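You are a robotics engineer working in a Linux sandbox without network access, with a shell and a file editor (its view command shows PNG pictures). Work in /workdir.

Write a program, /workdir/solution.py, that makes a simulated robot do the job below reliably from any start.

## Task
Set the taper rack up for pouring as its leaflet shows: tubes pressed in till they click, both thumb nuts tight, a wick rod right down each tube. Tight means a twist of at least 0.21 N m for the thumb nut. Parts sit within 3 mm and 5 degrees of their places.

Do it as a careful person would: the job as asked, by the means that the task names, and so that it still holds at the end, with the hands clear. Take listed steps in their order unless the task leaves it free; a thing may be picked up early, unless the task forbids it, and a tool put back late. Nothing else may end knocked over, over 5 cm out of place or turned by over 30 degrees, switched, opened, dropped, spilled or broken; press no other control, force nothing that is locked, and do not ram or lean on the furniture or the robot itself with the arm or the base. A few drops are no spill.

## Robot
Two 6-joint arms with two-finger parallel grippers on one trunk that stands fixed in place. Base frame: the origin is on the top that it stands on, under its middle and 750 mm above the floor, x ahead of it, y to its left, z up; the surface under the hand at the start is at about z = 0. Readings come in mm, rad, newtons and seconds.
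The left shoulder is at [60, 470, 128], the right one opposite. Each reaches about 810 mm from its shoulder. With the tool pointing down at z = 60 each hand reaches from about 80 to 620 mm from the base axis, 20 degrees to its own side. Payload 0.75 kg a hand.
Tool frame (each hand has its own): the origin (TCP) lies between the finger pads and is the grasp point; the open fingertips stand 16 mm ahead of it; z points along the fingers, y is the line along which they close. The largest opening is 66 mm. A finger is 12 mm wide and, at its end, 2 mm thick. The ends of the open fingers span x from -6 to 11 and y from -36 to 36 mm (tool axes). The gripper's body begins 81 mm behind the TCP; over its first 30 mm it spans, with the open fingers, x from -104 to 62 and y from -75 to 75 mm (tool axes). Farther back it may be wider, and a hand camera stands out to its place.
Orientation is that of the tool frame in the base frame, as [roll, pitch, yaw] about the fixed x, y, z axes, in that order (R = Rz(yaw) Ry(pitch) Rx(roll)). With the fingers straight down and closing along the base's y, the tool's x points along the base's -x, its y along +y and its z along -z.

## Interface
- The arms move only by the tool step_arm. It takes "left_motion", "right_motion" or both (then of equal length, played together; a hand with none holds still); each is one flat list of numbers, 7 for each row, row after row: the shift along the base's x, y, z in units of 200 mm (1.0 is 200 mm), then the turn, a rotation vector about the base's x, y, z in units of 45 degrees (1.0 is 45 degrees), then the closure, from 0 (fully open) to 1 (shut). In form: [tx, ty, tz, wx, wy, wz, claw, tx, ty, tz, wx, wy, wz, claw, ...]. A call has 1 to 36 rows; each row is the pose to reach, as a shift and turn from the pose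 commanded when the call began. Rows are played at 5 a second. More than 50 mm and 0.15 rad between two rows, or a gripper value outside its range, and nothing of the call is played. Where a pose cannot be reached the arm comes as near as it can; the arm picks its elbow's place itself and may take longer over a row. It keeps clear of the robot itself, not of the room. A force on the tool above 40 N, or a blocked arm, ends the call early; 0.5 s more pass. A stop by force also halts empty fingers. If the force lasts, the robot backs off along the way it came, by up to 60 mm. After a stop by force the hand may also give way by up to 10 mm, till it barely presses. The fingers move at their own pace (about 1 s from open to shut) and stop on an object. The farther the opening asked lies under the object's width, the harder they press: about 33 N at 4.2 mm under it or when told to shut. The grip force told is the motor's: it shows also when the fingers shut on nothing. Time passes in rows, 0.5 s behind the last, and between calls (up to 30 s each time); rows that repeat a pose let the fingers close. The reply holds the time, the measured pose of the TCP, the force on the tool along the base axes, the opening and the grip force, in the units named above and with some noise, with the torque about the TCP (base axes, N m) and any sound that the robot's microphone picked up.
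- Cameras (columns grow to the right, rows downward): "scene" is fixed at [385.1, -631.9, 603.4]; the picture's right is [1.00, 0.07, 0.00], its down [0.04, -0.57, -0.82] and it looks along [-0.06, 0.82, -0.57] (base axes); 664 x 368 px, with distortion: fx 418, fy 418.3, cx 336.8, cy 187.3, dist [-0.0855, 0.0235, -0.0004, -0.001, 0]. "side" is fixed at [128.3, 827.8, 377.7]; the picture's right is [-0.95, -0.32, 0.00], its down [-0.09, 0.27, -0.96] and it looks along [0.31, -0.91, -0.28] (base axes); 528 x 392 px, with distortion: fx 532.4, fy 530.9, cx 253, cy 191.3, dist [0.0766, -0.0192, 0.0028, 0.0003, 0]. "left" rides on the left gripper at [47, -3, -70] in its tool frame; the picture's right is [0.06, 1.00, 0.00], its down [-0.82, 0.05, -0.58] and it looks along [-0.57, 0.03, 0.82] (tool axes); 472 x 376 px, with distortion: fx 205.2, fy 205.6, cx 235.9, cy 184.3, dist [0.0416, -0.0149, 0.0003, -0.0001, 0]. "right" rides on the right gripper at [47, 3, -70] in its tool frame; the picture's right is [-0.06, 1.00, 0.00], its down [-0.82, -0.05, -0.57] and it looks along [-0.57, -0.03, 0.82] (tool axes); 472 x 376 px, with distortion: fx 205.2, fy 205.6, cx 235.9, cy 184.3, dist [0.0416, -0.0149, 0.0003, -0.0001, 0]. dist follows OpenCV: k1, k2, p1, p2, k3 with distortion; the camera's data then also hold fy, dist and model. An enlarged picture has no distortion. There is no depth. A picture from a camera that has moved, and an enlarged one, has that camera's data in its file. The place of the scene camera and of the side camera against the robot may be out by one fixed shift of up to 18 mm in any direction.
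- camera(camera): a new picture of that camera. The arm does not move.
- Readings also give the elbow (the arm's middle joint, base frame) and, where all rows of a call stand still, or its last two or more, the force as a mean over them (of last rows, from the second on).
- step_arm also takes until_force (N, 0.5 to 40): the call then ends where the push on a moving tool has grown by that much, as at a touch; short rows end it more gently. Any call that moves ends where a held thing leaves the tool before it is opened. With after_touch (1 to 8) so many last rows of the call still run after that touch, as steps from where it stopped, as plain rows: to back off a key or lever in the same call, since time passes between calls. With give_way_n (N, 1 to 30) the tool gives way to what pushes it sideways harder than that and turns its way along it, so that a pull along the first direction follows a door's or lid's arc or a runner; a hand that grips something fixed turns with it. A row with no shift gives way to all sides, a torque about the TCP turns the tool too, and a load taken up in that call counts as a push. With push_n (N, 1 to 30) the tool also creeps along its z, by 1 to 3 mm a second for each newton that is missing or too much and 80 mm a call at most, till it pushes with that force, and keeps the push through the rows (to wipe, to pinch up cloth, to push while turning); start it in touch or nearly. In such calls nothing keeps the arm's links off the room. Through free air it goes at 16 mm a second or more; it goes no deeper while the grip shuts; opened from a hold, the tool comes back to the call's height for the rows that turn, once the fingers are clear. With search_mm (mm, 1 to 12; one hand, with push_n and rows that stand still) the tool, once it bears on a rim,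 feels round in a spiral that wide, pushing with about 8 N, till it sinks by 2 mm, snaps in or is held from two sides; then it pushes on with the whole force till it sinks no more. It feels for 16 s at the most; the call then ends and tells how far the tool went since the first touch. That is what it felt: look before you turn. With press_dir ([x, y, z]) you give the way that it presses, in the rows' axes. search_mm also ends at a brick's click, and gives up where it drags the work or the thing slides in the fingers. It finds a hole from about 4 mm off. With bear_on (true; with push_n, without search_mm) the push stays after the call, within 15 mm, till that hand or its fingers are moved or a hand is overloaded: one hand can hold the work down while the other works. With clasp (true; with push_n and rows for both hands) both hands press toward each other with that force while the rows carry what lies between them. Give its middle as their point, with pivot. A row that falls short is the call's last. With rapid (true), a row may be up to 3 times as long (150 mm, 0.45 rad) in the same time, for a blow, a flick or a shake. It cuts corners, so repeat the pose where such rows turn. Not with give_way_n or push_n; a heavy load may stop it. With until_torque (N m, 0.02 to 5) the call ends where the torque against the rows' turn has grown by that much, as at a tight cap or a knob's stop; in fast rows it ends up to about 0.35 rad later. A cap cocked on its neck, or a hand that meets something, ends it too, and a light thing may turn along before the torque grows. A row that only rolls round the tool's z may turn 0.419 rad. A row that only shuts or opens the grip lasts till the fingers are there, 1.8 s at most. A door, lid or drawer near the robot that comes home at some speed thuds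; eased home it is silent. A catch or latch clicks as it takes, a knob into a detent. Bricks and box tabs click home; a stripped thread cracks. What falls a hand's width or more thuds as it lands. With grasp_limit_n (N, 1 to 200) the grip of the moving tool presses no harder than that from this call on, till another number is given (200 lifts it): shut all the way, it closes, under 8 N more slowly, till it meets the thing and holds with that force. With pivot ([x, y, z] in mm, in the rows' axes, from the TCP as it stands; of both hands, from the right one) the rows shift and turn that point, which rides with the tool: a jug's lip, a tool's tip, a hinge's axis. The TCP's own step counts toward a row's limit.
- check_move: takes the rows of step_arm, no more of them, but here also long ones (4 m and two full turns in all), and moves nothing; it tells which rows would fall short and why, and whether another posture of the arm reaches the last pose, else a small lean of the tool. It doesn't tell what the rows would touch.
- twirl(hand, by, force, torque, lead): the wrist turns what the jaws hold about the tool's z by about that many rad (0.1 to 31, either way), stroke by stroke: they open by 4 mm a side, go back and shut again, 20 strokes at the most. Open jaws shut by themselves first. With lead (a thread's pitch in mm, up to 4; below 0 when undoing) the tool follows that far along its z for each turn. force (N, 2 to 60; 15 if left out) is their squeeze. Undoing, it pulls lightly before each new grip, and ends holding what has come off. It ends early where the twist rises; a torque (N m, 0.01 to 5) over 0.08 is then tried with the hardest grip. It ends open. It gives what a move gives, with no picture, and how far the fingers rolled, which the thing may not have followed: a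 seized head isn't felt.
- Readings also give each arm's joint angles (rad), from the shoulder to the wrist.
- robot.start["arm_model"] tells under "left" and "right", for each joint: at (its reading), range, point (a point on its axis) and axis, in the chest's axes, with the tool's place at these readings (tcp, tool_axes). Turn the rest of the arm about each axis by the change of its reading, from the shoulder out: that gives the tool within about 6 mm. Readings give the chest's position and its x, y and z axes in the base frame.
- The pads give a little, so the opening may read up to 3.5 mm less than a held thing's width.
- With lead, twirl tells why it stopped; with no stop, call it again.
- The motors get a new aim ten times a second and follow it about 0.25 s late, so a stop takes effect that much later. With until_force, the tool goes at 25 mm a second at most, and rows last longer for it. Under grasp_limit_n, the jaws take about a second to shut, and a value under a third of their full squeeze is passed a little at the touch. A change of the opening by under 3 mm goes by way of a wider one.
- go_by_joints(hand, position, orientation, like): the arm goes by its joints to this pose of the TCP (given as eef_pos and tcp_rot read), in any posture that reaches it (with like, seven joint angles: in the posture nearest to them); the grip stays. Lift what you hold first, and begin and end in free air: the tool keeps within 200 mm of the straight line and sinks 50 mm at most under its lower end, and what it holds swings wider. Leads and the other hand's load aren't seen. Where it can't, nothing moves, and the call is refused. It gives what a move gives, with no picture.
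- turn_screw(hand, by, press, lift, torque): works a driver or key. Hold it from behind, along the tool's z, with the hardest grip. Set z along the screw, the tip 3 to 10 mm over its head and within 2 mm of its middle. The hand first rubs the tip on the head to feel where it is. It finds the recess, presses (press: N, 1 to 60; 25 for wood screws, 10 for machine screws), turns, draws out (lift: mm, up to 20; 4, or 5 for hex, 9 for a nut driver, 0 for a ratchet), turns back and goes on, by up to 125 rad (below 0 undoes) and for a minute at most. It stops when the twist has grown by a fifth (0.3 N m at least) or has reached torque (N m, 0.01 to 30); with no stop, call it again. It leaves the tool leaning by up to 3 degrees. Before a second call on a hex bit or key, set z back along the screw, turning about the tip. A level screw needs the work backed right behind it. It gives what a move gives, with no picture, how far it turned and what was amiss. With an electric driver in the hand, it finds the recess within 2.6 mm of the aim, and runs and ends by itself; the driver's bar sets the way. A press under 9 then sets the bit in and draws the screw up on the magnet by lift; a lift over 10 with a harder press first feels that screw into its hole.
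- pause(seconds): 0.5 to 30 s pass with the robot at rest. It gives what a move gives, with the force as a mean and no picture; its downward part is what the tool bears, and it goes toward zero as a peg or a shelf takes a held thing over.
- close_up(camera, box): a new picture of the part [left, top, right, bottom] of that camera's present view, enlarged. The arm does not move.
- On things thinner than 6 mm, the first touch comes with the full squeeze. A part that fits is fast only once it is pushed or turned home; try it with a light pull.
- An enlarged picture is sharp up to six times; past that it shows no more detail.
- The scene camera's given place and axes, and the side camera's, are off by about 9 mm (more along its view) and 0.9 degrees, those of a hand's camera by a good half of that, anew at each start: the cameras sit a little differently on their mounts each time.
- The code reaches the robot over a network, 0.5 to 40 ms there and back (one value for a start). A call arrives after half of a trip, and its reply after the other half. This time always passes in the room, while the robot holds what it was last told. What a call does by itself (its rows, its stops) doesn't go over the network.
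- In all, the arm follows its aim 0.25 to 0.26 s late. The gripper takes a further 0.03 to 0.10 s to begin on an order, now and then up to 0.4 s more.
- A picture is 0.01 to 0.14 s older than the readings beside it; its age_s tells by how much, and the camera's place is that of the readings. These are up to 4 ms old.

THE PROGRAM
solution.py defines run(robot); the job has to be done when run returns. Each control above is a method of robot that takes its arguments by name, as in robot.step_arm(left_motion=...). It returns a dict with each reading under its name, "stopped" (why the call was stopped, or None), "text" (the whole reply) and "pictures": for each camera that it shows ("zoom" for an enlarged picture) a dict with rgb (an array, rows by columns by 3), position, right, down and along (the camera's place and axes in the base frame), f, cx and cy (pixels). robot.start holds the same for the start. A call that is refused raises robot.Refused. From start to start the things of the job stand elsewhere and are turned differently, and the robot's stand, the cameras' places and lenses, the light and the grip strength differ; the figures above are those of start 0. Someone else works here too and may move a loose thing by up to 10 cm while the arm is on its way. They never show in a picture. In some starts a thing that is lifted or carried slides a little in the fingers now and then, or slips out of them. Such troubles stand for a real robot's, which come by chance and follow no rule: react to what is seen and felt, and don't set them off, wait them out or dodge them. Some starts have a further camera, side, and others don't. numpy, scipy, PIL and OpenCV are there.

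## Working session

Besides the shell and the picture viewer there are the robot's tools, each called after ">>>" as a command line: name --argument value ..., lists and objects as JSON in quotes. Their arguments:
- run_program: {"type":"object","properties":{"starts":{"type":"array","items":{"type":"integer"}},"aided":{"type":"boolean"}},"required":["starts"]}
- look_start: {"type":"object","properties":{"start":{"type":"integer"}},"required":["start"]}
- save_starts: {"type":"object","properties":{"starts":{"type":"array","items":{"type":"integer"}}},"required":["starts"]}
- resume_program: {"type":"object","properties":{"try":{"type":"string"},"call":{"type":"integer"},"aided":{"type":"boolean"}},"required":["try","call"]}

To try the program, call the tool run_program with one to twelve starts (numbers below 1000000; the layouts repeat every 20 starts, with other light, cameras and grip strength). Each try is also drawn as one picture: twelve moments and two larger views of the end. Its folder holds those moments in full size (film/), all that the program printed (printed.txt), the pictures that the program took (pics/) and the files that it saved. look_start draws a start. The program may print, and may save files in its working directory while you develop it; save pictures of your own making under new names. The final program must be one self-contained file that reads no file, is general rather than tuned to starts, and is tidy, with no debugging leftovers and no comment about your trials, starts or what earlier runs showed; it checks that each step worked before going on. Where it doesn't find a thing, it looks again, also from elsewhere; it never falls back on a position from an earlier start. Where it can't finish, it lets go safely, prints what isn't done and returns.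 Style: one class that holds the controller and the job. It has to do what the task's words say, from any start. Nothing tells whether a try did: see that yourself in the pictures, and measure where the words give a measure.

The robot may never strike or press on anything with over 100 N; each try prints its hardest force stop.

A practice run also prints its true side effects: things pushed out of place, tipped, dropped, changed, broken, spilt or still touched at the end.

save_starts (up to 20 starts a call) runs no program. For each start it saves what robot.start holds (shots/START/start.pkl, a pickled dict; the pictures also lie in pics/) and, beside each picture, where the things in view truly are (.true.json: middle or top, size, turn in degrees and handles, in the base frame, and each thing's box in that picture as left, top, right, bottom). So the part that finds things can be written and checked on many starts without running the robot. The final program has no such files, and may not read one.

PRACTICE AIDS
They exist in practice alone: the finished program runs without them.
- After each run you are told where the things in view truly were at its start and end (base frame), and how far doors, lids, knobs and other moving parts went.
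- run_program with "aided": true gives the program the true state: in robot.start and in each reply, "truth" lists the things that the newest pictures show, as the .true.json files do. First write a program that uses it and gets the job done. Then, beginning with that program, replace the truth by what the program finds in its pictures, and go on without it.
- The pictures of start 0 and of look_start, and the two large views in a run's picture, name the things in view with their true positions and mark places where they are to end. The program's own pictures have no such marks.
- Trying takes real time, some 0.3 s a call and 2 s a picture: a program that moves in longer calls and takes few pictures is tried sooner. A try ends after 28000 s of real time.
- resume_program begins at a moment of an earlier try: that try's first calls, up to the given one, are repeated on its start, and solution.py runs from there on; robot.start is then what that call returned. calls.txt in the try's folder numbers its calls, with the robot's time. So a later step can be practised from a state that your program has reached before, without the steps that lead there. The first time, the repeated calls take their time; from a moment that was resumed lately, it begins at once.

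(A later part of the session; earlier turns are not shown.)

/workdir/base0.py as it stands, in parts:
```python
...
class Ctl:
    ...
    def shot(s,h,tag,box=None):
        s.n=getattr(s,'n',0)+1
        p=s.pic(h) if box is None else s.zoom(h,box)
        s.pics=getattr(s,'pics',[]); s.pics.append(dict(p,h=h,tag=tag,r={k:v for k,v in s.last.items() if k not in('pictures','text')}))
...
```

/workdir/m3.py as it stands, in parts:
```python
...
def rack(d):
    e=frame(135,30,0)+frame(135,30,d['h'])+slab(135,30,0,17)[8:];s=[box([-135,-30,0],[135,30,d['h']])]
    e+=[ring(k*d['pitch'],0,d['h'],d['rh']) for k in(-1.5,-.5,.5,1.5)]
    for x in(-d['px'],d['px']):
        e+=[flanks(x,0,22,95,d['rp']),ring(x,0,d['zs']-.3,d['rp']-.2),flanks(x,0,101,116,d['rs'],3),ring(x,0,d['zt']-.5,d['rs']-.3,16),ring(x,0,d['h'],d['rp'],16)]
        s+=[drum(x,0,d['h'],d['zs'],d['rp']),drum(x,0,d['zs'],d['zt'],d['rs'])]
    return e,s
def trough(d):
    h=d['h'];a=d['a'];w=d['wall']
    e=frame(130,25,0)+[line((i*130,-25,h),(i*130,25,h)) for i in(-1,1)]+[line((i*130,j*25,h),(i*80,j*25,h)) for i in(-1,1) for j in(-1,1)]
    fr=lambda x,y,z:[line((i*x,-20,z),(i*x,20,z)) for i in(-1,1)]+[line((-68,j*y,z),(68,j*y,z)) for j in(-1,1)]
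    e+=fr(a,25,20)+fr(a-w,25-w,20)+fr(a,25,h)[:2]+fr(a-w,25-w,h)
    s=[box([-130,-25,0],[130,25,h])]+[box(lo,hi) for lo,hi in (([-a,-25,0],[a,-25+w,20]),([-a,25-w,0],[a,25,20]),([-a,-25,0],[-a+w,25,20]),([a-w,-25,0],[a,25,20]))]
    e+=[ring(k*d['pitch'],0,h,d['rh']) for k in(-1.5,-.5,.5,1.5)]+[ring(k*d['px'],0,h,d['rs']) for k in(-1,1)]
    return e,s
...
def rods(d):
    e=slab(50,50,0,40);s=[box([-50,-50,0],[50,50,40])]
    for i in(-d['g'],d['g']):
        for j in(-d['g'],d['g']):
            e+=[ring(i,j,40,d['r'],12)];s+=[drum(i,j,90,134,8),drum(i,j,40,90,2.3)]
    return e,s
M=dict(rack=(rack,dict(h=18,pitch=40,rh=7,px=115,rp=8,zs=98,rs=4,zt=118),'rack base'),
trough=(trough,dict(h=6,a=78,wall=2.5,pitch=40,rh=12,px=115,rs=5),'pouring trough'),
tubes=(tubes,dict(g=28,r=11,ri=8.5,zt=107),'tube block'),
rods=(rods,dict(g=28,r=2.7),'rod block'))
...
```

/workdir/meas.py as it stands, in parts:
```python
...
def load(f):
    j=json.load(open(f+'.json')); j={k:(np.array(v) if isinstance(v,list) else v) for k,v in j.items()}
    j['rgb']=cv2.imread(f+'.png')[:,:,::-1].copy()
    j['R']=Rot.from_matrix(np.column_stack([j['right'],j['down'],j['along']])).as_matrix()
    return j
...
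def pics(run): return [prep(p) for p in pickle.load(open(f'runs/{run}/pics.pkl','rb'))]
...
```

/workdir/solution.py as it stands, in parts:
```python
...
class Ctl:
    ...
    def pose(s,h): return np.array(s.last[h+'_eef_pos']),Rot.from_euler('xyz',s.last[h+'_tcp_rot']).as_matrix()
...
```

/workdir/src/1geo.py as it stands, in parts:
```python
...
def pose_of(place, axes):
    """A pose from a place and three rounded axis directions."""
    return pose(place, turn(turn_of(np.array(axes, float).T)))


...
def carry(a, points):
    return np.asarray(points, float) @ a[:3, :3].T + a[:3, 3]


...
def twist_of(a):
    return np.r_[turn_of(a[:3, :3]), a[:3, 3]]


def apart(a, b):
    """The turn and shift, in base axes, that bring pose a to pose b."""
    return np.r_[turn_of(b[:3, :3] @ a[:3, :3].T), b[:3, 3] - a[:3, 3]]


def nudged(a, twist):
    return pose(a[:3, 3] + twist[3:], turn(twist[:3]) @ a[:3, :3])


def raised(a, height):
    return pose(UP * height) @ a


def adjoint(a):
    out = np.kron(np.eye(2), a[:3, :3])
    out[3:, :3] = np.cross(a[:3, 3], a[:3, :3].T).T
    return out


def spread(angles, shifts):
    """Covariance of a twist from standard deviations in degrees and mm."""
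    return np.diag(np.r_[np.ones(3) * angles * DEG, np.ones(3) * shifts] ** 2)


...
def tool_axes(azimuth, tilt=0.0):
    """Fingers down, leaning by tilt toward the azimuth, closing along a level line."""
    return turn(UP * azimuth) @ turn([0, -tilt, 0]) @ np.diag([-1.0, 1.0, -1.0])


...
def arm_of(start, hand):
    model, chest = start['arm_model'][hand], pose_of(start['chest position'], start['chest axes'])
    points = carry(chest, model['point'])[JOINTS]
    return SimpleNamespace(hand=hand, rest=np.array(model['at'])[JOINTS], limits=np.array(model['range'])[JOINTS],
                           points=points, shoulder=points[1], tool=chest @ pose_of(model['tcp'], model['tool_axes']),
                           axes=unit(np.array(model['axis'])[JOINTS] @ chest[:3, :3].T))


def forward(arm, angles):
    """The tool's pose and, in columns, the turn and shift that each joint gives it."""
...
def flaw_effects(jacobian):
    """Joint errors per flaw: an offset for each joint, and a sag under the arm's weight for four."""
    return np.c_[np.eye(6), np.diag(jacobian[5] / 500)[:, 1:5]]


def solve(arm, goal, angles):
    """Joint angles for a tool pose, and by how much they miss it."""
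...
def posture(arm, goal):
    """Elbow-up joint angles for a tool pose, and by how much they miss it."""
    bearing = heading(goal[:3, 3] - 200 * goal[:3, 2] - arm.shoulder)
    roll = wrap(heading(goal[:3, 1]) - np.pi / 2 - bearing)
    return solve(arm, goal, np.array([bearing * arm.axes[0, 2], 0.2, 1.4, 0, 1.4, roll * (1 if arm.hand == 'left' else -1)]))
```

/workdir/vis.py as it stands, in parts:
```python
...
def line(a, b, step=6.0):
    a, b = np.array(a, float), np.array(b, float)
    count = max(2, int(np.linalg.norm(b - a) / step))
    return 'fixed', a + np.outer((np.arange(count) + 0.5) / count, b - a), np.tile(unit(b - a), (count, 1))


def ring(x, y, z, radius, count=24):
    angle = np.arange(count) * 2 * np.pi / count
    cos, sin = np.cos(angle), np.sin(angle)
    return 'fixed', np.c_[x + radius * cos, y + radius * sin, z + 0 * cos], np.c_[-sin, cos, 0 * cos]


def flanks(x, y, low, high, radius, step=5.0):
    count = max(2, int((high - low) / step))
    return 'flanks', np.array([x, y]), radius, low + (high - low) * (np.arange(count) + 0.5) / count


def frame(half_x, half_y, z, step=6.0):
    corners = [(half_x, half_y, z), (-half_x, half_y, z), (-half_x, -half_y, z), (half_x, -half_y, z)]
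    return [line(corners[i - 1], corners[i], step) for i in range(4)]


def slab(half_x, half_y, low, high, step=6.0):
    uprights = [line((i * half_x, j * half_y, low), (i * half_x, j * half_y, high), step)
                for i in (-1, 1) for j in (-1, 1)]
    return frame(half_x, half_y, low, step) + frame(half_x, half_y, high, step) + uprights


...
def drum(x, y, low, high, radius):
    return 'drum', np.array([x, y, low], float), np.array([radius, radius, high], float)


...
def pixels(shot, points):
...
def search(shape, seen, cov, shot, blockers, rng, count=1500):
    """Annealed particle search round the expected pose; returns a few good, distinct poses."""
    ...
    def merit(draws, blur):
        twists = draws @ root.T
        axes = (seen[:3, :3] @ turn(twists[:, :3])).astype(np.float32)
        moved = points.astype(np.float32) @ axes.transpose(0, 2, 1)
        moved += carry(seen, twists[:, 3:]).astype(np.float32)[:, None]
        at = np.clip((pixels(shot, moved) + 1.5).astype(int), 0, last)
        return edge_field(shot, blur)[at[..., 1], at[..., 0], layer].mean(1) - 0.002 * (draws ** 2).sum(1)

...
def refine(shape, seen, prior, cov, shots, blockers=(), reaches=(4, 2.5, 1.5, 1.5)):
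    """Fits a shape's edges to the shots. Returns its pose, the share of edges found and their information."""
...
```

```bash
cd /workdir && cp vis.py src/2vis.py && cat > src/5job.py <<'EOF'


class Job:
    """Controller of both arms, and the job."""

    def __init__(self, robot):
        self.robot, self.reading = robot, robot.start
        self.left, self.right = self.arms = [arm_of(robot.start, hand) for hand in ('left', 'right')]
        for k, arm in enumerate(self.arms):
            arm.flaws, arm.claw = slice(10 * k, 10 * k + 10), 0.0
        self.state, self.cov = np.zeros(20), np.diag(np.tile(FLAW_SPREAD, 2) ** 2)

    # Readings

    def call(self, name, **arguments):
        reply = getattr(self.robot, name)(**arguments)
        if 'left_eef_pos' in reply:
            self.reading = reply
        return reply

    def sense(self, arm, name):
        return np.array(self.reading[f'{arm.hand}_{name}'])

    def angles(self, arm):
        return self.sense(arm, 'joint angles')[JOINTS]

    def read(self, arm):
        return pose(self.sense(arm, 'eef_pos'), Rotation.from_euler('xyz', self.sense(arm, 'tcp_rot')).as_matrix())

    def error(self, arm, angles):
        """How far the tool truly lies from where it is read, as far as the pictures have shown."""
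        tool, jacobian = forward(arm, angles)
        return apart(tool, forward(arm, angles + flaw_effects(jacobian) @ self.state[arm.flaws])[0])

    def tool(self, arm):
        return nudged(self.read(arm), self.error(arm, self.angles(arm)))

    # Motion

    def angles_for(self, arm, goal):
        rounding = apart(self.read(arm), forward(arm, self.angles(arm))[0])
        angles = posture(arm, goal)[0]
        for _ in range(3):
            angles = solve(arm, nudged(goal, rounding - self.error(arm, angles)), angles)[0]
        return angles

    def step(self, arm, twists, **options):
        rows = [np.r_[twist[3:] / 200, twist[:3] / (45 * DEG), arm.claw] for twist in twists]
        return self.call('step_arm', **{f'{arm.hand}_motion': np.ravel(rows).tolist()}, **options)

    def play(self, arm, poses, **options):
        here = forward(arm, self.angles(arm))[0]
        return self.step(arm, [apart(here, there) for there in poses], **options)

    def travel(self, arm, goal, pace=28.0, **options):
        """A straight, eased move of the TCP; the wrist turns the way its joints allow."""
        start, end = self.angles(arm), self.angles_for(arm, goal)
        if np.abs(end - start)[[0, 5]].sum() > 2.8:
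            self.glide(arm, (start + end) / 2, pace, (self.tool(arm)[:3, 3] + goal[:3, 3]) / 2)
        return self.glide(arm, end, pace, **options)

    def glide(self, arm, end, pace, place=None, **options):
        start = self.angles(arm)
        first, last = forward(arm, start)[0], forward(arm, end)[0]
        whole = apart(first, last)
        shift = whole[3:] if place is None else place - first[:3, 3]
        count = int(min(35, 1 + max(np.linalg.norm(shift) / pace, np.linalg.norm(whole[:3]) / 0.08)))
        parts = np.r_[np.arange(1, count + 1) / count, 1]
        parts = parts * parts * (3 - 2 * parts)
        return self.play(arm, [pose(first[:3, 3] + part * shift, forward(arm, start + part * (end - start))[0][:3, :3])
                               for part in parts], **options)
EOF
cat > src/8dev.py <<'EOF'


import pickle,time,traceback
np.set_printoptions(precision=2,suppress=True,linewidth=200)
class Dev(Job):
    def __init__(s,robot):
        s.log=[];s.pics=[];s.t0=time.time();s.n=0;s.truth={}
        Job.__init__(s,robot)
        s.log.append(dict(name='start',kw={},r={k:v for k,v in robot.start.items() if k!='pictures'}))
    def call(s,name,**kw):
        r=Job.call(s,name,**kw);s.n+=1
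        s.log.append(dict(name=name,kw=kw,r={k:v for k,v in r.items() if k!='pictures'},n=s.n))
        for c,p in r.get('pictures',{}).items():
            s.pics.append(dict(p,hand=kw.get('camera'),n=s.n,tag=getattr(s,'tag',None),r={k:v for k,v in s.reading.items() if k not in('pictures','text')}))
        return r
    def save(s):
        pickle.dump(s.log,open('log.pkl','wb'));pickle.dump(s.pics,open('pics.pkl','wb'))
def run(robot):
    s=Dev(robot)
    try: experiment(s)
    except Exception: traceback.print_exc();print(traceback.format_exc())
    finally: s.save()
EOF
cat > x_settle.py <<'EOF'
def experiment(s):
    a=s.left;rng=np.random.default_rng(1)
    s.travel(s.right,pose((300,-350,260),tool_axes(20*DEG)))
    for r,t in((450,0),(545,0),(590,25)):
        az=-45*DEG;G=pose(np.r_[a.shoulder[:2]+r*np.array([np.cos(az),np.sin(az)]),175],tool_axes(az+.3,t*DEG))
        s.travel(a,raised(G,30));s.travel(a,G)
        tip=carry(inv(G),G[:3,3]-80*UP)
        sg=np.where(s.angles_for(a,raised(G,-10))>s.angles_for(a,G),1,-1)
        for margin,n,hold in((5,1,0),(5,3,0),(12,2,1),(12,5,1),(25,3,1),(0,8,0)):
            E=[]
            for it in range(7):
                g=nudged(G,np.r_[0,0,0,rng.normal(size=3)*1.])
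                q=s.angles_for(a,g);back=sg*(2*DEAD_BAND+margin*1e-3)
                if margin: path=[q-back]*(1+hold)+[q-back*(1-k/n) for k in range(1,n+1)]+[q]
                else: path=[q-sg*DEAD_BAND*x*(-1)**k for k,x in enumerate(np.linspace(3,1,10))]+[q]
                s.play(a,[forward(a,x)[0] for x in path])
                E.append(carry(s.tool(a),tip)-carry(g,tip))
            E=np.array(E);print(r,t,margin,n,'first',E[0],'rms',np.sqrt((E[1:]**2).mean(0)),'xy',np.linalg.norm(E[1:,:2],axis=1))
EOF
cat > build.sh <<'EOF'
#!/bin/bash
# usage: build.sh [experiment.py]
cd /workdir
if [ -n "$1" ]; then cat src/[1-7]*.py src/8dev.py "$@" > solution.py; else cat src/[1-7]*.py src/9run.py > solution.py; fi
python3 -m py_compile solution.py && wc -l solution.py
EOF
chmod +x build.sh && ./build.sh x_settle.py
```

```text
476 solution.py
```

>>> run_program --starts '[0,4]'

```text
start 0: the program ran to its end; ended at 243 s after 133 calls; force stops 0; side effects: none; picture: runs/005_start0/film.png
truly, at the start (base frame, mm): rack base middle [428.0, 67.0, 59.0], turned -95.0 degrees; wick rod middle [450.0, -219.0, 71.0], turned 111.0 degrees; wick rod middle [430.0, -167.0, 71.0], turned 111.0 degrees; wick rod middle [379.0, -185.0, 71.0], turned 111.0 degrees; wick rod middle [398.0, -238.0, 71.0], turned 111.0 degrees; pouring trough middle [145.0, 189.0, 10.0], turned 70.0 degrees; mould tube middle [478.0, 301.0, 59.0], turned 106.0 degrees; mould tube middle [463.0, 355.0, 59.0], turned 106.0 degrees; mould tube middle [409.0, 340.0, 59.0], turned 106.0 degrees; mould tube middle [424.0, 286.0, 59.0], turned 106.0 degrees; thumb nut middle [318.0, 288.0, 8.0], turned 50.0 degrees; thumb nut middle [286.0, 17.0, 8.0], turned 78.0 degrees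; tube block middle [444.0, 321.0, 11.0], turned -74.0 degrees; rod block middle [415.0, -202.0, 20.0], turned -69.0 degrees; taper rack leaflet middle [630.0, 198.0, 133.0], turned -87.0 degrees; lantern post middle [410.0, -380.0, 69.0], turned -90.0 degrees
truly, at the end (base frame, mm): rack base middle [428.0, 67.0, 59.0], turned -95.0 degrees; wick rod middle [450.0, -219.0, 71.0], turned 111.0 degrees; wick rod middle [430.0, -167.0, 71.0], turned 111.0 degrees; wick rod middle [379.0, -185.0, 71.0], turned 111.0 degrees; wick rod middle [398.0, -238.0, 71.0], turned 111.0 degrees; pouring trough middle [145.0, 189.0, 10.0], turned 70.0 degrees; mould tube middle [478.0, 301.0, 59.0], turned 106.0 degrees; mould tube middle [463.0, 355.0, 59.0], turned 106.0 degrees; mould tube middle [409.0, 340.0, 59.0], turned 106.0 degrees; mould tube middle [424.0, 286.0, 59.0], turned 106.0 degrees; thumb nut middle [318.0, 288.0, 8.0], turned 50.0 degrees; thumb nut middle [286.0, 17.0, 8.0], turned 78.0 degrees; taper rack leaflet middle [630.0, 198.0, 133.0], turned -87.0 degrees; lantern post middle [410.0, -380.0, 69.0], turned -90.0 degrees; lantern post middle [410.0, -440.0, 69.0], turned -90.0 degrees; lantern roof middle [295.0, -420.0, 32.0], turned -85.0 degrees
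450 0 5 1 first [-0.62 -0.39 -3.93] rms [0.94 0.82 0.98] xy [0.85 0.6  1.8  1.71 1.2  0.77]
450 0 5 3 first [ 0.38  0.38 -1.51] rms [0.61 1.11 2.15] xy [0.03 1.61 1.97 1.3  0.65 1.05]
450 0 12 2 first [0.18 0.53 1.3 ] rms [0.74 0.45 1.26] xy [0.49 0.89 1.   1.36 0.75 0.26]
450 0 12 5 first [0.21 0.15 0.27] rms [0.47 0.44 0.33] xy [0.65 0.43 0.89 0.44 0.6  0.73]
450 0 25 3 first [-0.    0.22 -0.96] rms [1.29 0.57 1.19] xy [0.99 0.9  1.61 2.36 1.26 0.67]
450 0 0 8 first [-0.04  0.93 -6.58] rms [0.78 1.57 1.68] xy [0.8  1.49 2.56 2.6  0.94 1.16]
545 0 5 1 first [1.41 0.45 1.34] rms [1.22 0.99 4.84] xy [1.73 0.98 0.83 2.79 1.24 0.89]
545 0 5 3 first [-0.08  0.02 -0.04] rms [0.91 0.5  1.8 ] xy [0.53 1.28 1.67 0.63 1.07 0.45]
545 0 12 2 first [-0.25 -0.1  -4.93] rms [0.7  0.46 0.89] xy [0.91 0.94 1.17 0.56 0.83 0.31]
545 0 12 5 first [ 0.28  0.36 -1.03] rms [0.94 0.71 0.68] xy [0.31 1.12 1.57 1.67 1.21 0.52]
545 0 25 3 first [-0.14 -0.02  0.34] rms [0.72 0.63 0.39] xy [1.17 0.97 0.76 0.63 0.67 1.34]
545 0 0 8 first [-1.28  0.57  4.92] rms [0.65 1.17 3.69] xy [1.25 0.53 1.74 1.79 1.49 0.65]
590 25 5 1 first [ 0.52 -0.44  1.43] rms [0.53 1.12 3.36] xy [0.82 1.   2.02 0.93 0.79 1.41]
590 25 5 3 first [-1.08 -0.35  4.73] rms [0.47 1.14 4.51] xy [0.9  0.72 1.46 0.71 1.7  1.49]
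590 25 12 2 first [ 1.05  1.38 -5.41] rms [0.71 0.32 0.49] xy [0.89 0.86 1.12 0.46 0.65 0.46]
590 25 12 5 first [-0.28 -0.27 -0.36] rms [0.46 0.75 2.69] xy [1.19 1.27 0.16 0.42 0.11 1.16]
590 25 25 3 first [-0.38 -0.07  0.38] rms [1.13 0.39 1.19] xy [0.54 1.92 1.37 0.43 0.59 1.48]
590 25 0 8 first [-0.24  1.3   2.4 ] rms [1.31 1.14 3.11] xy [1.56 2.7  1.55 1.48 1.76 0.83]

start 4: the program ran to its end; ended at 63 s after 39 calls; force stops 0; side effects: none; picture: runs/005_start4/film.png
truly, at the start (base frame, mm): rack base middle [395.0, 77.0, 59.0], turned -99.0 degrees; wick rod middle [453.0, -184.0, 71.0], turned 94.0 degrees; wick rod middle [449.0, -129.0, 71.0], turned 94.0 degrees; wick rod middle [395.0, -130.0, 71.0], turned 94.0 degrees; wick rod middle [397.0, -187.0, 71.0], turned 94.0 degrees; pouring trough middle [186.0, 133.0, 10.0], turned -160.0 degrees; mould tube middle [433.0, 270.0, 59.0], turned 98.0 degrees; mould tube middle [425.0, 325.0, 59.0], turned 98.0 degrees; mould tube middle [369.0, 318.0, 59.0], turned 98.0 degrees; mould tube middle [377.0, 262.0, 59.0], turned 98.0 degrees; thumb nut middle [176.0, 245.0, 8.0], turned 85.0 degrees; thumb nut middle [269.0, -126.0, 8.0], turned -3.0 degrees; tube block middle [401.0, 294.0, 11.0], turned -82.0 degrees; rod block middle [424.0, -157.0, 20.0], turned -86.0 degrees; taper rack leaflet middle [612.0, -32.0, 133.0], turned -92.0 degrees; lantern post middle [410.0, -380.0, 69.0], turned -90.0 degrees
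truly, at the end (base frame, mm): rack base middle [395.0, 77.0, 59.0], turned -99.0 degrees; wick rod middle [453.0, -184.0, 71.0], turned 94.0 degrees; wick rod middle [449.0, -129.0, 71.0], turned 94.0 degrees; wick rod middle [395.0, -130.0, 71.0], turned 94.0 degrees; wick rod middle [397.0, -187.0, 71.0], turned 94.0 degrees; pouring trough middle [186.0, 133.0, 10.0], turned -160.0 degrees; mould tube middle [433.0, 270.0, 59.0], turned 98.0 degrees; mould tube middle [425.0, 325.0, 59.0], turned 98.0 degrees; mould tube middle [369.0, 318.0, 59.0], turned 98.0 degrees; mould tube middle [377.0, 262.0, 59.0], turned 98.0 degrees; thumb nut middle [176.0, 245.0, 8.0], turned 85.0 degrees; thumb nut middle [269.0, -126.0, 8.0], turned -3.0 degrees; tube block middle [401.0, 294.0, 11.0], turned -82.0 degrees; lantern post middle [410.0, -380.0, 69.0], turned -90.0 degrees; lantern post middle [410.0, -440.0, 69.0], turned -90.0 degrees; lantern roof middle [295.0, -420.0, 32.0], turned -85.0 degrees
1.12 1.62 1.38]
450 0 12 2 first [-0.43 -0.61  1.5 ] rms [0.6  0.33 1.72] xy [0.64 0.48 0.38 0.4  1.2  0.64]
450 0 12 5 first [-0.48  0.22 -1.23] rms [0.19 0.37 0.67] xy [0.67 0.64 0.14 0.11 0.2  0.34]
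450 0 25 3 first [ 0.49 -0.69  1.04] rms [0.57 0.59 1.23] xy [1.11 0.62 1.19 0.26 0.6  0.73]
Traceback (most recent call last):
  File "solution.py", line 456, in run
    try: experiment(s)
         ~~~~~~~~~~^^^
  File "solution.py", line 474, in experiment
    s.play(a,[forward(a,x)[0] for x in path])
    ~~~~~~^^^^^^^^^^^^^^^^^^^^^^^^^^^^^^^^^^^
  File "solution.py", line 418, in play
    return self.step(arm, [apart(here, there) for there in poses], **options)
           ~~~~~~~~~^^^^^^^^^^^^^^^^^^^^^^^^^^^^^^^^^^^^^^^^^^^^^^^^^^^^^^^^^
  File "solution.py", line 414, in step
    return self.call('step_arm', **{f'{arm.hand}_motion': np.ravel(rows).tolist()}, **options)
           ~~~~~~~~~^^^^^^^^^^^^^^^^^^^^^^^^^^^^^^^^^^^^^^^^^^^^^^^^^^^^^^^^^^^^^^^^^^^^^^^^^^
  File "solution.py", line 447, in call
    r=Job.call(s,name,**kw);s.n+=1
  File "solution.py", line 381, in call
    reply = getattr(self.robot, name)(**arguments)
Refused: row 2 steps farther than a row can; nothing moved
Traceback (most recent call last):
  File "solution.py", line 456, in run
    try: experiment(s)
         ~~~~~~~~~~^^^
  File "solution.py", line 474, in experiment
    s.play(a,[forward(a,x)[0] for x in path])
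    ~~~~~~^^^^^^^^^^^^^^^^^^^^^^^^^^^^^^^^^^^
  File "solution.py", line 418, in play
    return self.step(arm, [apart(here, there) for there in poses], **options)
           ~~~~~~~~~^^^^^^^^^^^^^^^^^^^^^^^^^^^^^^^^^^^^^^^^^^^^^^^^^^^^^^^^^
  File "solution.py", line 414, in step
    return self.call('step_arm', **{f'{arm.hand}_motion': np.ravel(rows).tolist()}, **options)
           ~~~~~~~~~^^^^^^^^^^^^^^^^^^^^^^^^^^^^^^^^^^^^^^^^^^^^^^^^^^^^^^^^^^^^^^^^^^^^^^^^^^
  File "solution.py", line 447, in call
    r=Job.call(s,name,**kw);s.n+=1
  File "solution.py", line 381, in call
    reply = getattr(self.robot, name)(**arguments)
Refused: row 2 steps farther than a row can; nothing moved
```

```bash
cd /workdir && export OMP_NUM_THREADS=1 OPENBLAS_NUM_THREADS=1 && python3 - <<'EOF'
s=open('m3.py').read()
s=s.replace("e=frame(135,30,0)+frame(135,30,d['h'])+slab(135,30,0,17)[8:];s=[box([-135,-30,0],[135,30,d['h']])]","e=frame(d['L0'],d['W0'],0.3)+frame(d['L'],d['W'],d['h']-d['b']);s=[box([-134.3,-29.3,0],[134.3,29.3,d['h']-.6])]")
s=s.replace("ring(k*d['pitch'],0,d['h'],d['rh'])","ring(k*40,0,d['h'],d['rh'])").replace("for x in(-d['px'],d['px']):","for x in(-115,115):")
s=s.replace("dict(h=18,pitch=40,rh=7,px=115,rp=8,zs=98,rs=4,zt=118)","dict(h=18,rh=8,rp=8,zs=97,rs=4,zt=117,L0=135,W0=30,L=135,W=30,b=.3)")
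s=s.replace("e=frame(130,25,0)+[line((i*130,-25,h),(i*130,25,h)) for i in(-1,1)]+[line((i*130,j*25,h),(i*80,j*25,h))","L=d['L'];W=d['W'];e=frame(L,W,0)+[line((i*L,-W,h),(i*L,W,h)) for i in(-1,1)]+[line((i*L,j*W,h),(i*80,j*W,h))")
s=s.replace("e+=fr(a,25,20)+fr(a-w,25-w,20)+fr(a,25,h)[:2]+fr(a-w,25-w,h)","e+=fr(a,W,d['zt'])+fr(a-w,W-w,d['zt'])+fr(a,W,h)[:2]+fr(a-w,W-w,h)")
s=s.replace("ring(k*d['pitch'],0,h,d['rh'])","ring(k*40,0,h,d['rh'])").replace("ring(k*d['px'],0,h,d['rs'])","ring(k*115,0,h,d['rs'])")
s=s.replace("dict(h=6,a=78,wall=2.5,pitch=40,rh=12,px=115,rs=5)","dict(h=8,a=79,wall=2.5,rh=12,rs=4.8,L=130,W=25,zt=20)")
open('m3.py','w').write(s)
EOF
(python3 m3.py rack | head -5 | cut -c1-220) & (python3 m3.py trough | head -5| cut -c1-220) ; wait
```

```text
t/view 0.5442488491535187
med 0.213 {'h': 7.47, 'a': 78.77, 'wall': 2.44, 'rh': 11.99, 'rs': 4.81, 'L': 130.07, 'W': 24.84, 'zt': 19.43}
med 0.205 {'h': 7.59, 'a': 78.73, 'wall': 2.44, 'rh': 12.0, 'rs': 4.8, 'L': 130.02, 'W': 24.81, 'zt': 19.56}
med 0.2 {'h': 7.64, 'a': 78.74, 'wall': 2.46, 'rh': 12.0, 'rs': 4.8, 'L': 130.02, 'W': 24.81, 'zt': 19.59}
med 0.194 {'h': 7.61, 'a': 78.73, 'wall': 2.47, 'rh': 12.0, 'rs': 4.8, 'L': 130.02, 'W': 24.81, 'zt': 19.58}
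t/view 0.5783859554089998Traceback (most recent call last):
  File "/workdir/m3.py", line 76, in <module>
    dims=dimfit(model,dims,[v for v in views if len(v['shots'])>1]);sh=model(dims);out=[]
  File "/workdir/m3.py", line 55, in dimfit
    s=least_squares(res,np.zeros(len(free)+6*len(views)),loss='cauchy',f_scale=reach/4,max_nfev=8)
    return func(*args, **kwargs)
    result = trf(vector_fun.fun, vector_fun.jac, x0, f0, J0, lb, ub, ftol, xtol,
                 gtol, max_nfev, x_scale, loss_function, tr_solver,
                 tr_options.copy(), verbose, callback=callback_wrapped)
    return trf_no_bounds(
        fun, jac, x0, f0, J0, ftol, xtol, gtol, max_nfev, x_scale,
        loss_function, tr_solver, tr_options, verbose, callback=callback)
    f_new = fun(x_new)
    self._update_fun()
    ~~~~~~~~~~~~~~~~^^
    self.f = self.fun_wrapped(xp_copy(self.x))
             ~~~~~~~~~~~~~~~~^^^^^^^^^^^^^^^^^
    return np.atleast_1d(self.fun(x))
                         ~~~~~~~~^^^
    return self.f(x, *self.args, **self.kwargs)
           ~~~~~~^^^^^^^^^^^^^^^^^^^^^^^^^^^^^^
  File "/workdir/m3.py", line 53, in res
    out+=[((pixels(p,X[k])-uv)*nr).sum(1) for vv,p,k,uv,nr in obs if vv is v]
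                     ~^^^
IndexError: index 496 is out of bounds for axis 0 with size 496
```

View /workdir/pics/rods.png

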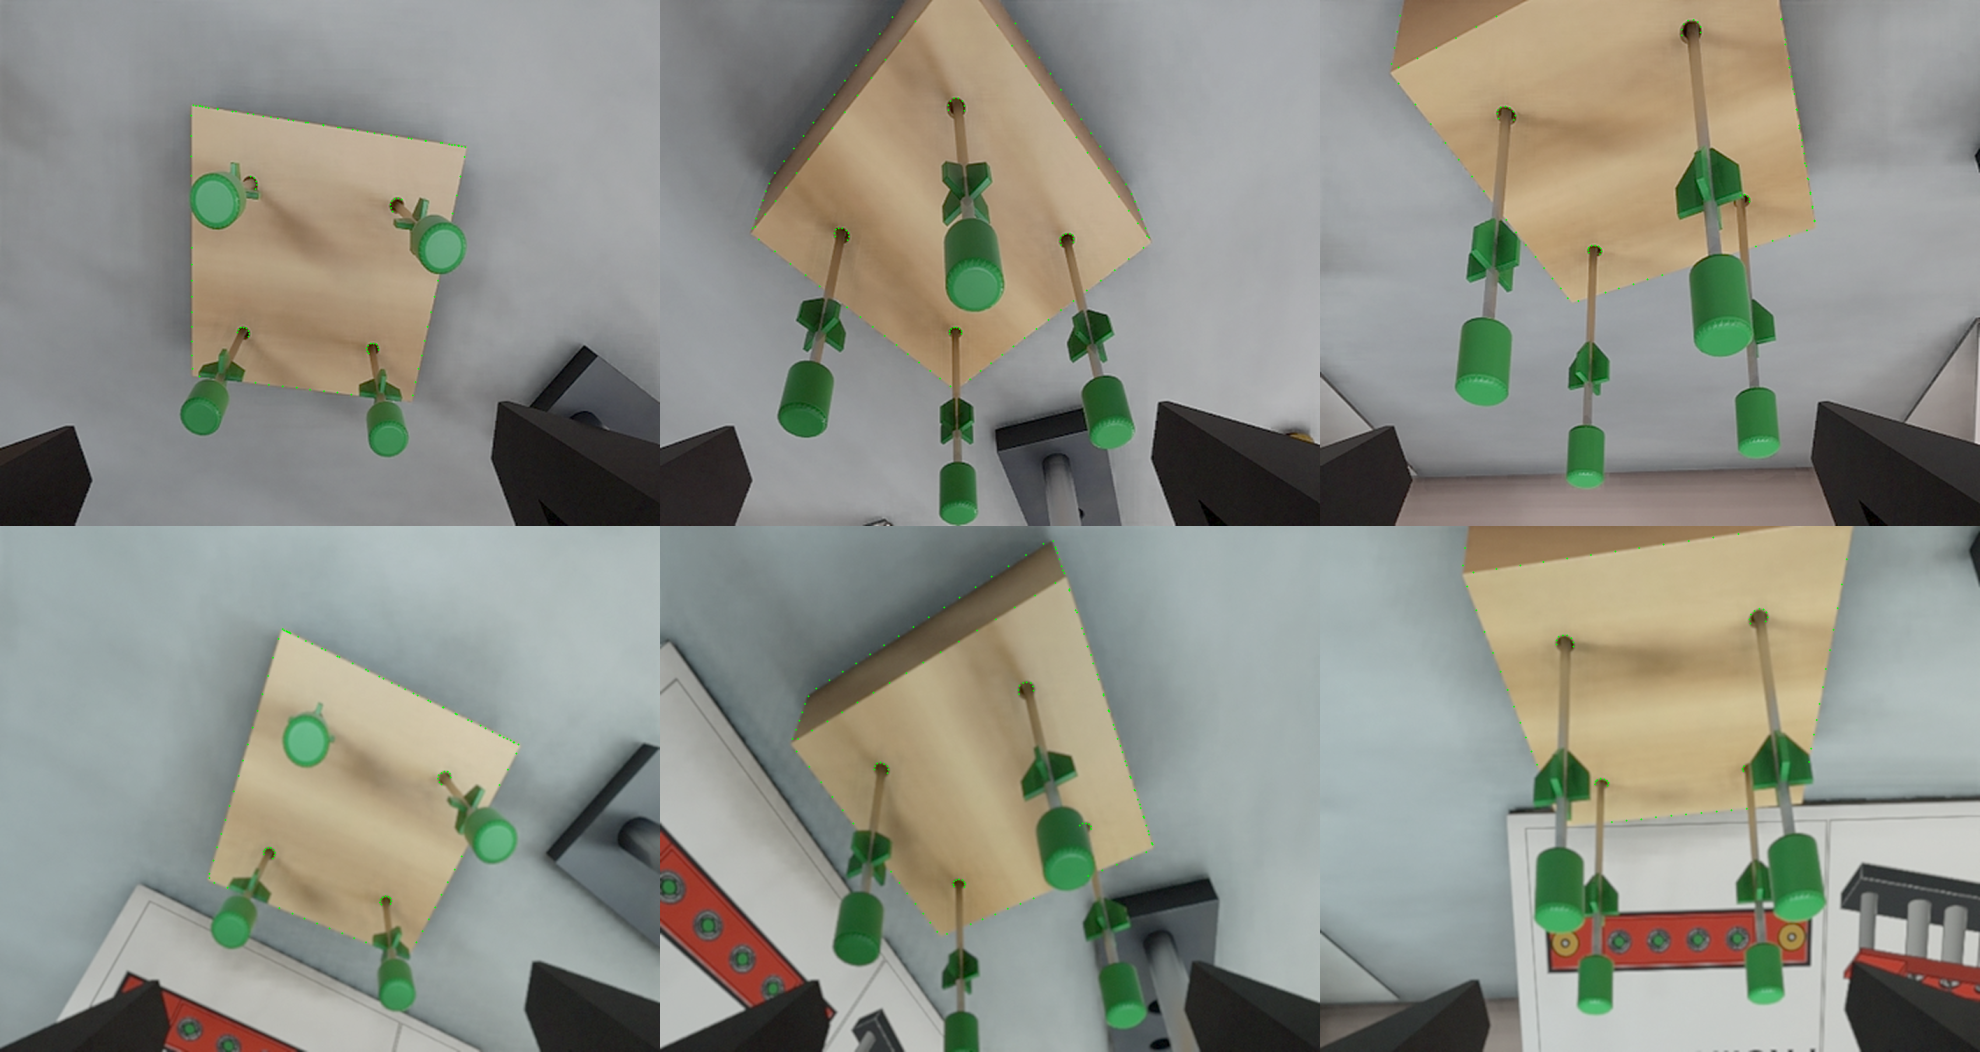

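```bash
cd /workdir && export OMP_NUM_THREADS=1 OPENBLAS_NUM_THREADS=1 && sed -i "s/frame(d\['L0'\],d\['W0'\],0.3)+frame(d\['L'\],d\['W'\],d\['h'\]-d\['b'\])/frame(d['L0'],d['W0'],0.3,7.1)+frame(d['L'],d['W'],d['h']-d['b'],7.1)/" m3.py && python3 m3.py rack 2>&1 | head -5 | cut -c1-220
cat > src/3shapes.py <<'EOF'


# The parts, each in its own frame: z up, from the table for things that stand, from the top for tubes and rods.

HOLES, POSTS, SLOTS = (-60, -20, 20, 60), (-115, 115), ((-28, -28), (-28, 28), (28, 28), (28, -28))
BASE_TOP, SHOULDER_TOP, STUD_TOP = 18.0, 97.0, 118.0


def finger_shape(gap):
    edges = []
    for side in (-1, 1):
        outer, near, far = np.array([[8.28, gap / 2 + 1.61, 16], [8.28, gap / 2, 16], [-1.65, gap / 2, 16]])
        corners = np.array([outer + (7.8, 18, -40), outer, near, far, far + (-23.7, 6.6, -65)]) * (1, side, 1)
        edges += [line(corners[0], corners[1], 2), line(corners[2], corners[3], 1.5), line(corners[3], corners[4], 2.5)]
    return edges, []


def finger_mask(shot, mount, gap):
    hull = np.array([[8.3, 1.6, 16], [8.3, 0, 16], [-1.7, 0, 16], [-27, 7, -55], [18, 26, -35], [24, 40, -45],
                     [10, 70, -70], [-27, 50, -80], [-27, 7, -80]]) + (0, gap / 2, 0)
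    mask, lens = np.zeros(shot['rgb'].shape[:2], np.uint8), {key: shot[key] for key in ('f', 'cx', 'cy')}
    for side in (-1, 1):
        corners = carry(inv(mount), hull * (1, side, 1))
        corners[:, 2] = np.maximum(corners[:, 2], 5)
        cv2.fillConvexPoly(mask, cv2.convexHull(np.round(pixels(lens, corners)).astype(np.int32)), 1)
    return cv2.dilate(mask, np.ones((7, 7))) > 0


def rack_shape():
    edges = frame(135, 29.9, 0.3) + frame(134.8, 29.8, 17.5) + [ring(x, 0, 17.7, 7.9) for x in HOLES]
    solids = [box((-134.3, -29.3, 0), (134.3, 29.3, 17.4))]
    for x in POSTS:
        edges += [flanks(x, 0, 22, 95, 7.9), ring(x, 0, 17.7, 7.9, 16), ring(x, 0, 96, 7.7), flanks(x, 0, 99, 114, 3.9, 3)]
        solids += [drum(x, 0, BASE_TOP, SHOULDER_TOP - 1, 7.9), drum(x, 0, SHOULDER_TOP - 1, STUD_TOP, 3.9)]
    return edges, solids


def trough_shape():
    def rim(half_x, half_y, z):
        return ([line((i * half_x, -20, z), (i * half_x, 20, z)) for i in (-1, 1)]
                + [line((-72, j * half_y, z), (72, j * half_y, z)) for j in (-1, 1)])

    edges = frame(130, 24.8, 0) + rim(78.7, 24.8, 19.6) + rim(76.3, 22.35, 19.6) + rim(76.3, 22.35, 7.6)
    edges += rim(78.7, 24.8, 7.6)[:2] + [ring(x, 0, 7.6, 12) for x in HOLES] + [ring(x, 0, 7.6, 4.8) for x in POSTS]
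    solids = [box((-130, -24.8, 0), (130, 24.8, 7.6))]
    for i in (-1, 1):
        edges += [line((i * 130, -24.8, 7.6), (i * 130, 24.8, 7.6))]
        edges += [line((i * 130, j * 24.8, 7.6), (i * 80, j * 24.8, 7.6)) for j in (-1, 1)]
        solids += [box((-78.7, i * 23.6 - 1.25, 0), (78.7, i * 23.6 + 1.25, 19.6)),
                   box((i * 77.5 - 1.25, -24.8, 0), (i * 77.5 + 1.25, 24.8, 19.6))]
    return edges, solids


def block_shape(height):
    return slab(50, 50, 0, height, 4), [box((-50, -50, 0), (50, 50, height))]


def tube_shape():
    return [flanks(0, 0, -75, -2, 10.95, 3), ring(0, 0, 0, 8.5), ring(0, 0, -0.5, 10.8)], [drum(0, 0, -88, 0, 10.95)]


def rod_shape():
    edges = [flanks(0, 0, -17, -2, 5.9, 1.5), ring(0, 0, -0.7, 5.6), ring(0, 0, -18, 5.8),
             flanks(0, 0, -30, -19, 1.5, 3), flanks(0, 0, -92, -50, 1.5, 4)]
    return edges, [drum(0, 0, -18, -0.7, 5.8), drum(0, 0, -48, -31, 7), drum(0, 0, -126, -18, 1.5)]


def nut_shape():
    edges = [ring(0, 0, 15.6, 13.8, 36), ring(0, 0, 16, 4.2), ring(0, 0, 4.3, 13.8, 36), flanks(0, 0, 5, 15, 14, 2)]
    return edges, [drum(0, 0, 4, 16, 13.9)]
EOF
cat > t2.py <<'EOF'
import pickle,time,glob
for f in sorted(glob.glob('src/[1-3]*.py')):exec(open(f).read())
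np.set_printoptions(precision=2,suppress=True,linewidth=200)
fd,FV=pickle.load(open('fing.pkl','rb'))
rng=np.random.default_rng(0)
for s in range(1,20):
    if s==4:continue
    st=pickle.load(open(f'shots/{s}/start.pkl','rb'))
    for h in('left','right'):
        p=dict(st['pictures'][h]);p['image']=p['rgb'].astype('f4');p['zoom']=1;p['mask']=np.zeros(p['rgb'].shape[:2],bool)
        read=pose(st[h+'_eef_pos'],Rotation.from_euler('xyz',st[h+'_tcp_rot']).as_matrix())
        X0=inv(read)@pose_of(p['position'],[p['right'],p['down'],p['along']])
        A=adjoint(X0);cov=A@spread(.4,[4,4,8])@A.T;sh=finger_shape(66)
        c=[refine(sh,x,inv(X0),cov,[p]) for x in search(sh,inv(X0),cov,p,(),rng)]
        b=max(c,key=lambda x:x[1]);R,t=FV[f'{s}{h}'][:2]
        d=twist_of(pose(t,R)@b[0]);print(s,h,np.array([x[1] for x in c]),d[:3]/DEG,d[3:],twist_of(inv(X0)@inv(b[0]))[3:])
EOF
python3 t2.py
```

```text
t/view 0.6214939230366757
Traceback (most recent call last):
  File "/workdir/m3.py", line 76, in <module>
    dims=dimfit(model,dims,[v for v in views if len(v['shots'])>1]);sh=model(dims);out=[]
  File "/workdir/m3.py", line 55, in dimfitTraceback (most recent call last):
  File "/workdir/t2.py", line 14, in <module>
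    c=[refine(sh,x,inv(X0),cov,[p]) for x in search(sh,inv(X0),cov,p,(),rng)]
                                             ~~~~~~^^^^^^^^^^^^^^^^^^^^^^^^^
  File "<string>", line 175, in search
  File "<string>", line 167, in merit
  File "<string>", line 15, in turn
cv2.error: OpenCV(4.12.0) /io/opencv/modules/calib3d/src/calibration_base.cpp:131: error: (-2:Unspecified error) in function 'void cv::Rodrigues(cv::InputArray, cv::OutputArray, cv::OutputArray)'
> Input matrix must be 1x3 or 3x1 for a rotation vector, or 3x3 for a rotation matrix:
>     '((srcSz == Size(3, 1) || srcSz == Size(1, 3)) && srccn == 1) || (srcSz == Size(1, 1) && srccn == 3) || (srcSz == Size(3, 3) && srccn == 1)'
> where
>     'srcSz' is [3 x 4500]
```

```bash
cd /workdir && export OMP_NUM_THREADS=1 OPENBLAS_NUM_THREADS=1 && sed -i "s/axes = (seen\[:3, :3\] @ turn(twists\[:, :3\]))/axes = (seen[:3, :3] @ Rotation.from_rotvec(twists[:, :3]).as_matrix())/" src/2vis.py && sed -i "s/e+=\[ring(k\*40,0,d\['h'\],d\['rh'\]) for/e+=[ring(k*40,0,d['h'],d['rh']) for/" m3.py && grep -n "frame(d" m3.py; sed -i "s/,7\.1)/,8.3)/g" m3.py;  (python3 m3.py rack 2>&1 | head -5 | cut -c1-220) & python3 t2.py; wait
```

```text
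4:    e=frame(d['L0'],d['W0'],0.3,7.1)+frame(d['L'],d['W'],d['h']-d['b'],7.1);s=[box([-134.3,-29.3,0],[134.3,29.3,d['h']-.6])]
1 left [0.95] [-0.18  0.05 -0.19] [ 0.03 -0.08  0.04] [ 0.69 -4.97  9.09]
1 right [0.98] [-0.07 -0.06 -0.04] [ 0.01 -0.    0.01] [-1.4   1.96 -2.1 ]
2 left [0.97] [-0.12  0.06 -0.1 ] [ 0.04 -0.02  0.01] [-1.78 -0.81 -0.46]
2 right [0.98] [ 0.07 -0.1   0.07] [ 0.01  0.02 -0.  ] [-1.01 -7.92  1.31]
3 left [0.98] [-0.07 -0.08 -0.06] [ 0.   -0.03  0.01] [-6.38 -2.49  4.89]
3 right [0.98] [0.05 0.05 0.04] [ 0.05  0.02 -0.03] [-1.3   0.97  5.48]
5 left [0.97] [-0.   -0.04 -0.01] [ 0.02 -0.01 -0.  ] [-0.39  2.27  6.34]
5 right [0.94] [ 0.15 -0.04  0.16] [ 0.02  0.05 -0.05] [-7.1   0.72 -1.37]
6 left [0.98] [0.03 0.02 0.02] [ 0.03  0.01 -0.01] [-2.95  1.91  0.31]
6 right [0.91] [0.16 0.03 0.12] [ 0.03  0.03 -0.02] [ 4.14 -3.77 -5.36]
7 left [0.94] [ 0.02 -0.06  0.02] [0.01 0.   0.01] [-0.37  0.51 -0.88]
7 right [0.94] [0.13 0.05 0.13] [ 0.04  0.05 -0.03] [ 0.69 -1.96  2.47]
8 left [0.98] [-0.03 -0.11 -0.06] [-0.02 -0.03  0.03] [-0.56 -1.31 -1.45]
8 right [0.96] [ 0.07 -0.03  0.04] [ 0.03  0.   -0.01] [-5.1   2.55  1.59]
9 left [0.95] [-0.1  -0.09 -0.1 ] [ 0.01 -0.04 -0.02] [-1.27 -2.18 -4.13]
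9 right [0.95] [-0.07 -0.06 -0.03] [ 0.02  0.   -0.01] [6.09 1.85 3.63]
10 left [0.98] [-0.05  0.03 -0.05] [ 0.03 -0.03 -0.02] [-7.   -2.18  3.51]
10 right [0.98] [-0.04 -0.04 -0.03] [ 0.02  0.   -0.01] [ 3.11  1.49 10.48]
11 left [0.97] [-0.04  0.02 -0.03] [ 0.05 -0.01 -0.06] [ 1.92  3.86 -2.42]
11 right [0.92] [ 0.06 -0.06  0.03] [ 0.01 -0.01  0.02] [-1.22 -2.76  4.32]
12 left [0.98] [-0.15 -0.13 -0.12] [-0.01 -0.04  0.02] [-1.29 -2.12 -0.67]
12 right [0.96] [ 0.1  -0.01  0.12] [0.01 0.06 0.  ] [2.05 1.71 4.59]
13 left [0.96] [-0.09 -0.24 -0.05] [-0.05 -0.01  0.06] [-2.56  5.02 -4.11]
13 right [0.97] [-0.15 -0.12 -0.12] [ 0.   -0.04  0.02] [ 0.1  -0.65  1.67]
14 left [0.98] [-0.06  0.04 -0.03] [ 0.05 -0.02 -0.01] [1.58 0.47 9.32]
14 right [0.96] [ 0.15 -0.07  0.11] [ 0.02  0.04 -0.01] [-2.03  4.1   0.87]
15 left [0.96] [-0.09  0.03 -0.04] [ 0.04  0.01 -0.03] [-3.41  0.42 -9.79]
15 right [0.95] [0.12 0.01 0.06] [ 0.03  0.02 -0.  ] [1.08 3.24 5.98]
16 left [0.97] [-0.04 -0.03 -0.02] [0.01 0.   0.04] [-2.19 -1.99  1.  ]
16 right [0.97] [-0.07 -0.01 -0.04] [ 0.04 -0.01 -0.04] [1.39 4.68 5.25]
17 left [0.98] [-0.04 -0.04 -0.05] [ 0.02 -0.02 -0.01] [-0.54  1.42 -2.33]
17 right [0.98] [ 0.1  -0.04  0.05] [ 0.02  0.01 -0.02] [ 2.76  3.35 -2.83]
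18 left [0.96] [-0.22 -0.02 -0.17] [ 0.03 -0.05  0.  ] [ 3.15  0.55 -1.46]
18 right [0.97] [-0.02 -0.12  0.01] [ 0.01  0.01 -0.05] [ 7.04 -2.93 -2.03]
19 left [0.93] [-0.08 -0.18 -0.14] [-0.03 -0.08 -0.01] [-0.08 -3.53  4.63]
19 right [0.97] [ 0.08 -0.02  0.07] [0.02 0.02 0.01] [-0.43 -1.38 10.42]
t/view 0.5868809348658511
med 0.189 {'h': 17.49, 'rh': 8.05, 'rp': 7.93, 'zs': 96.07, 'rs': 3.85, 'zt': 115.53, 'L0': 136.76, 'W0': 30.08, 'L': 134.75, 'W': 29.89, 'b': 0.2}
med 0.176 {'h': 17.53, 'rh': 8.06, 'rp': 7.92, 'zs': 96.01, 'rs': 3.84, 'zt': 115.15, 'L0': 136.15, 'W0': 30.07, 'L': 134.75, 'W': 29.88, 'b': 0.22}
med 0.169 {'h': 17.6, 'rh': 8.07, 'rp': 7.92, 'zs': 96.07, 'rs': 3.86, 'zt': 114.97, 'L0': 136.17, 'W0': 30.05, 'L': 134.78, 'W': 29.88, 'b': 0.24}
med 0.168 {'h': 17.63, 'rh': 8.07, 'rp': 7.91, 'zs': 96.16, 'rs': 3.86, 'zt': 114.86, 'L0': 136.18, 'W0': 30.04, 'L': 134.79, 'W': 29.88, 'b': 0.24}
```

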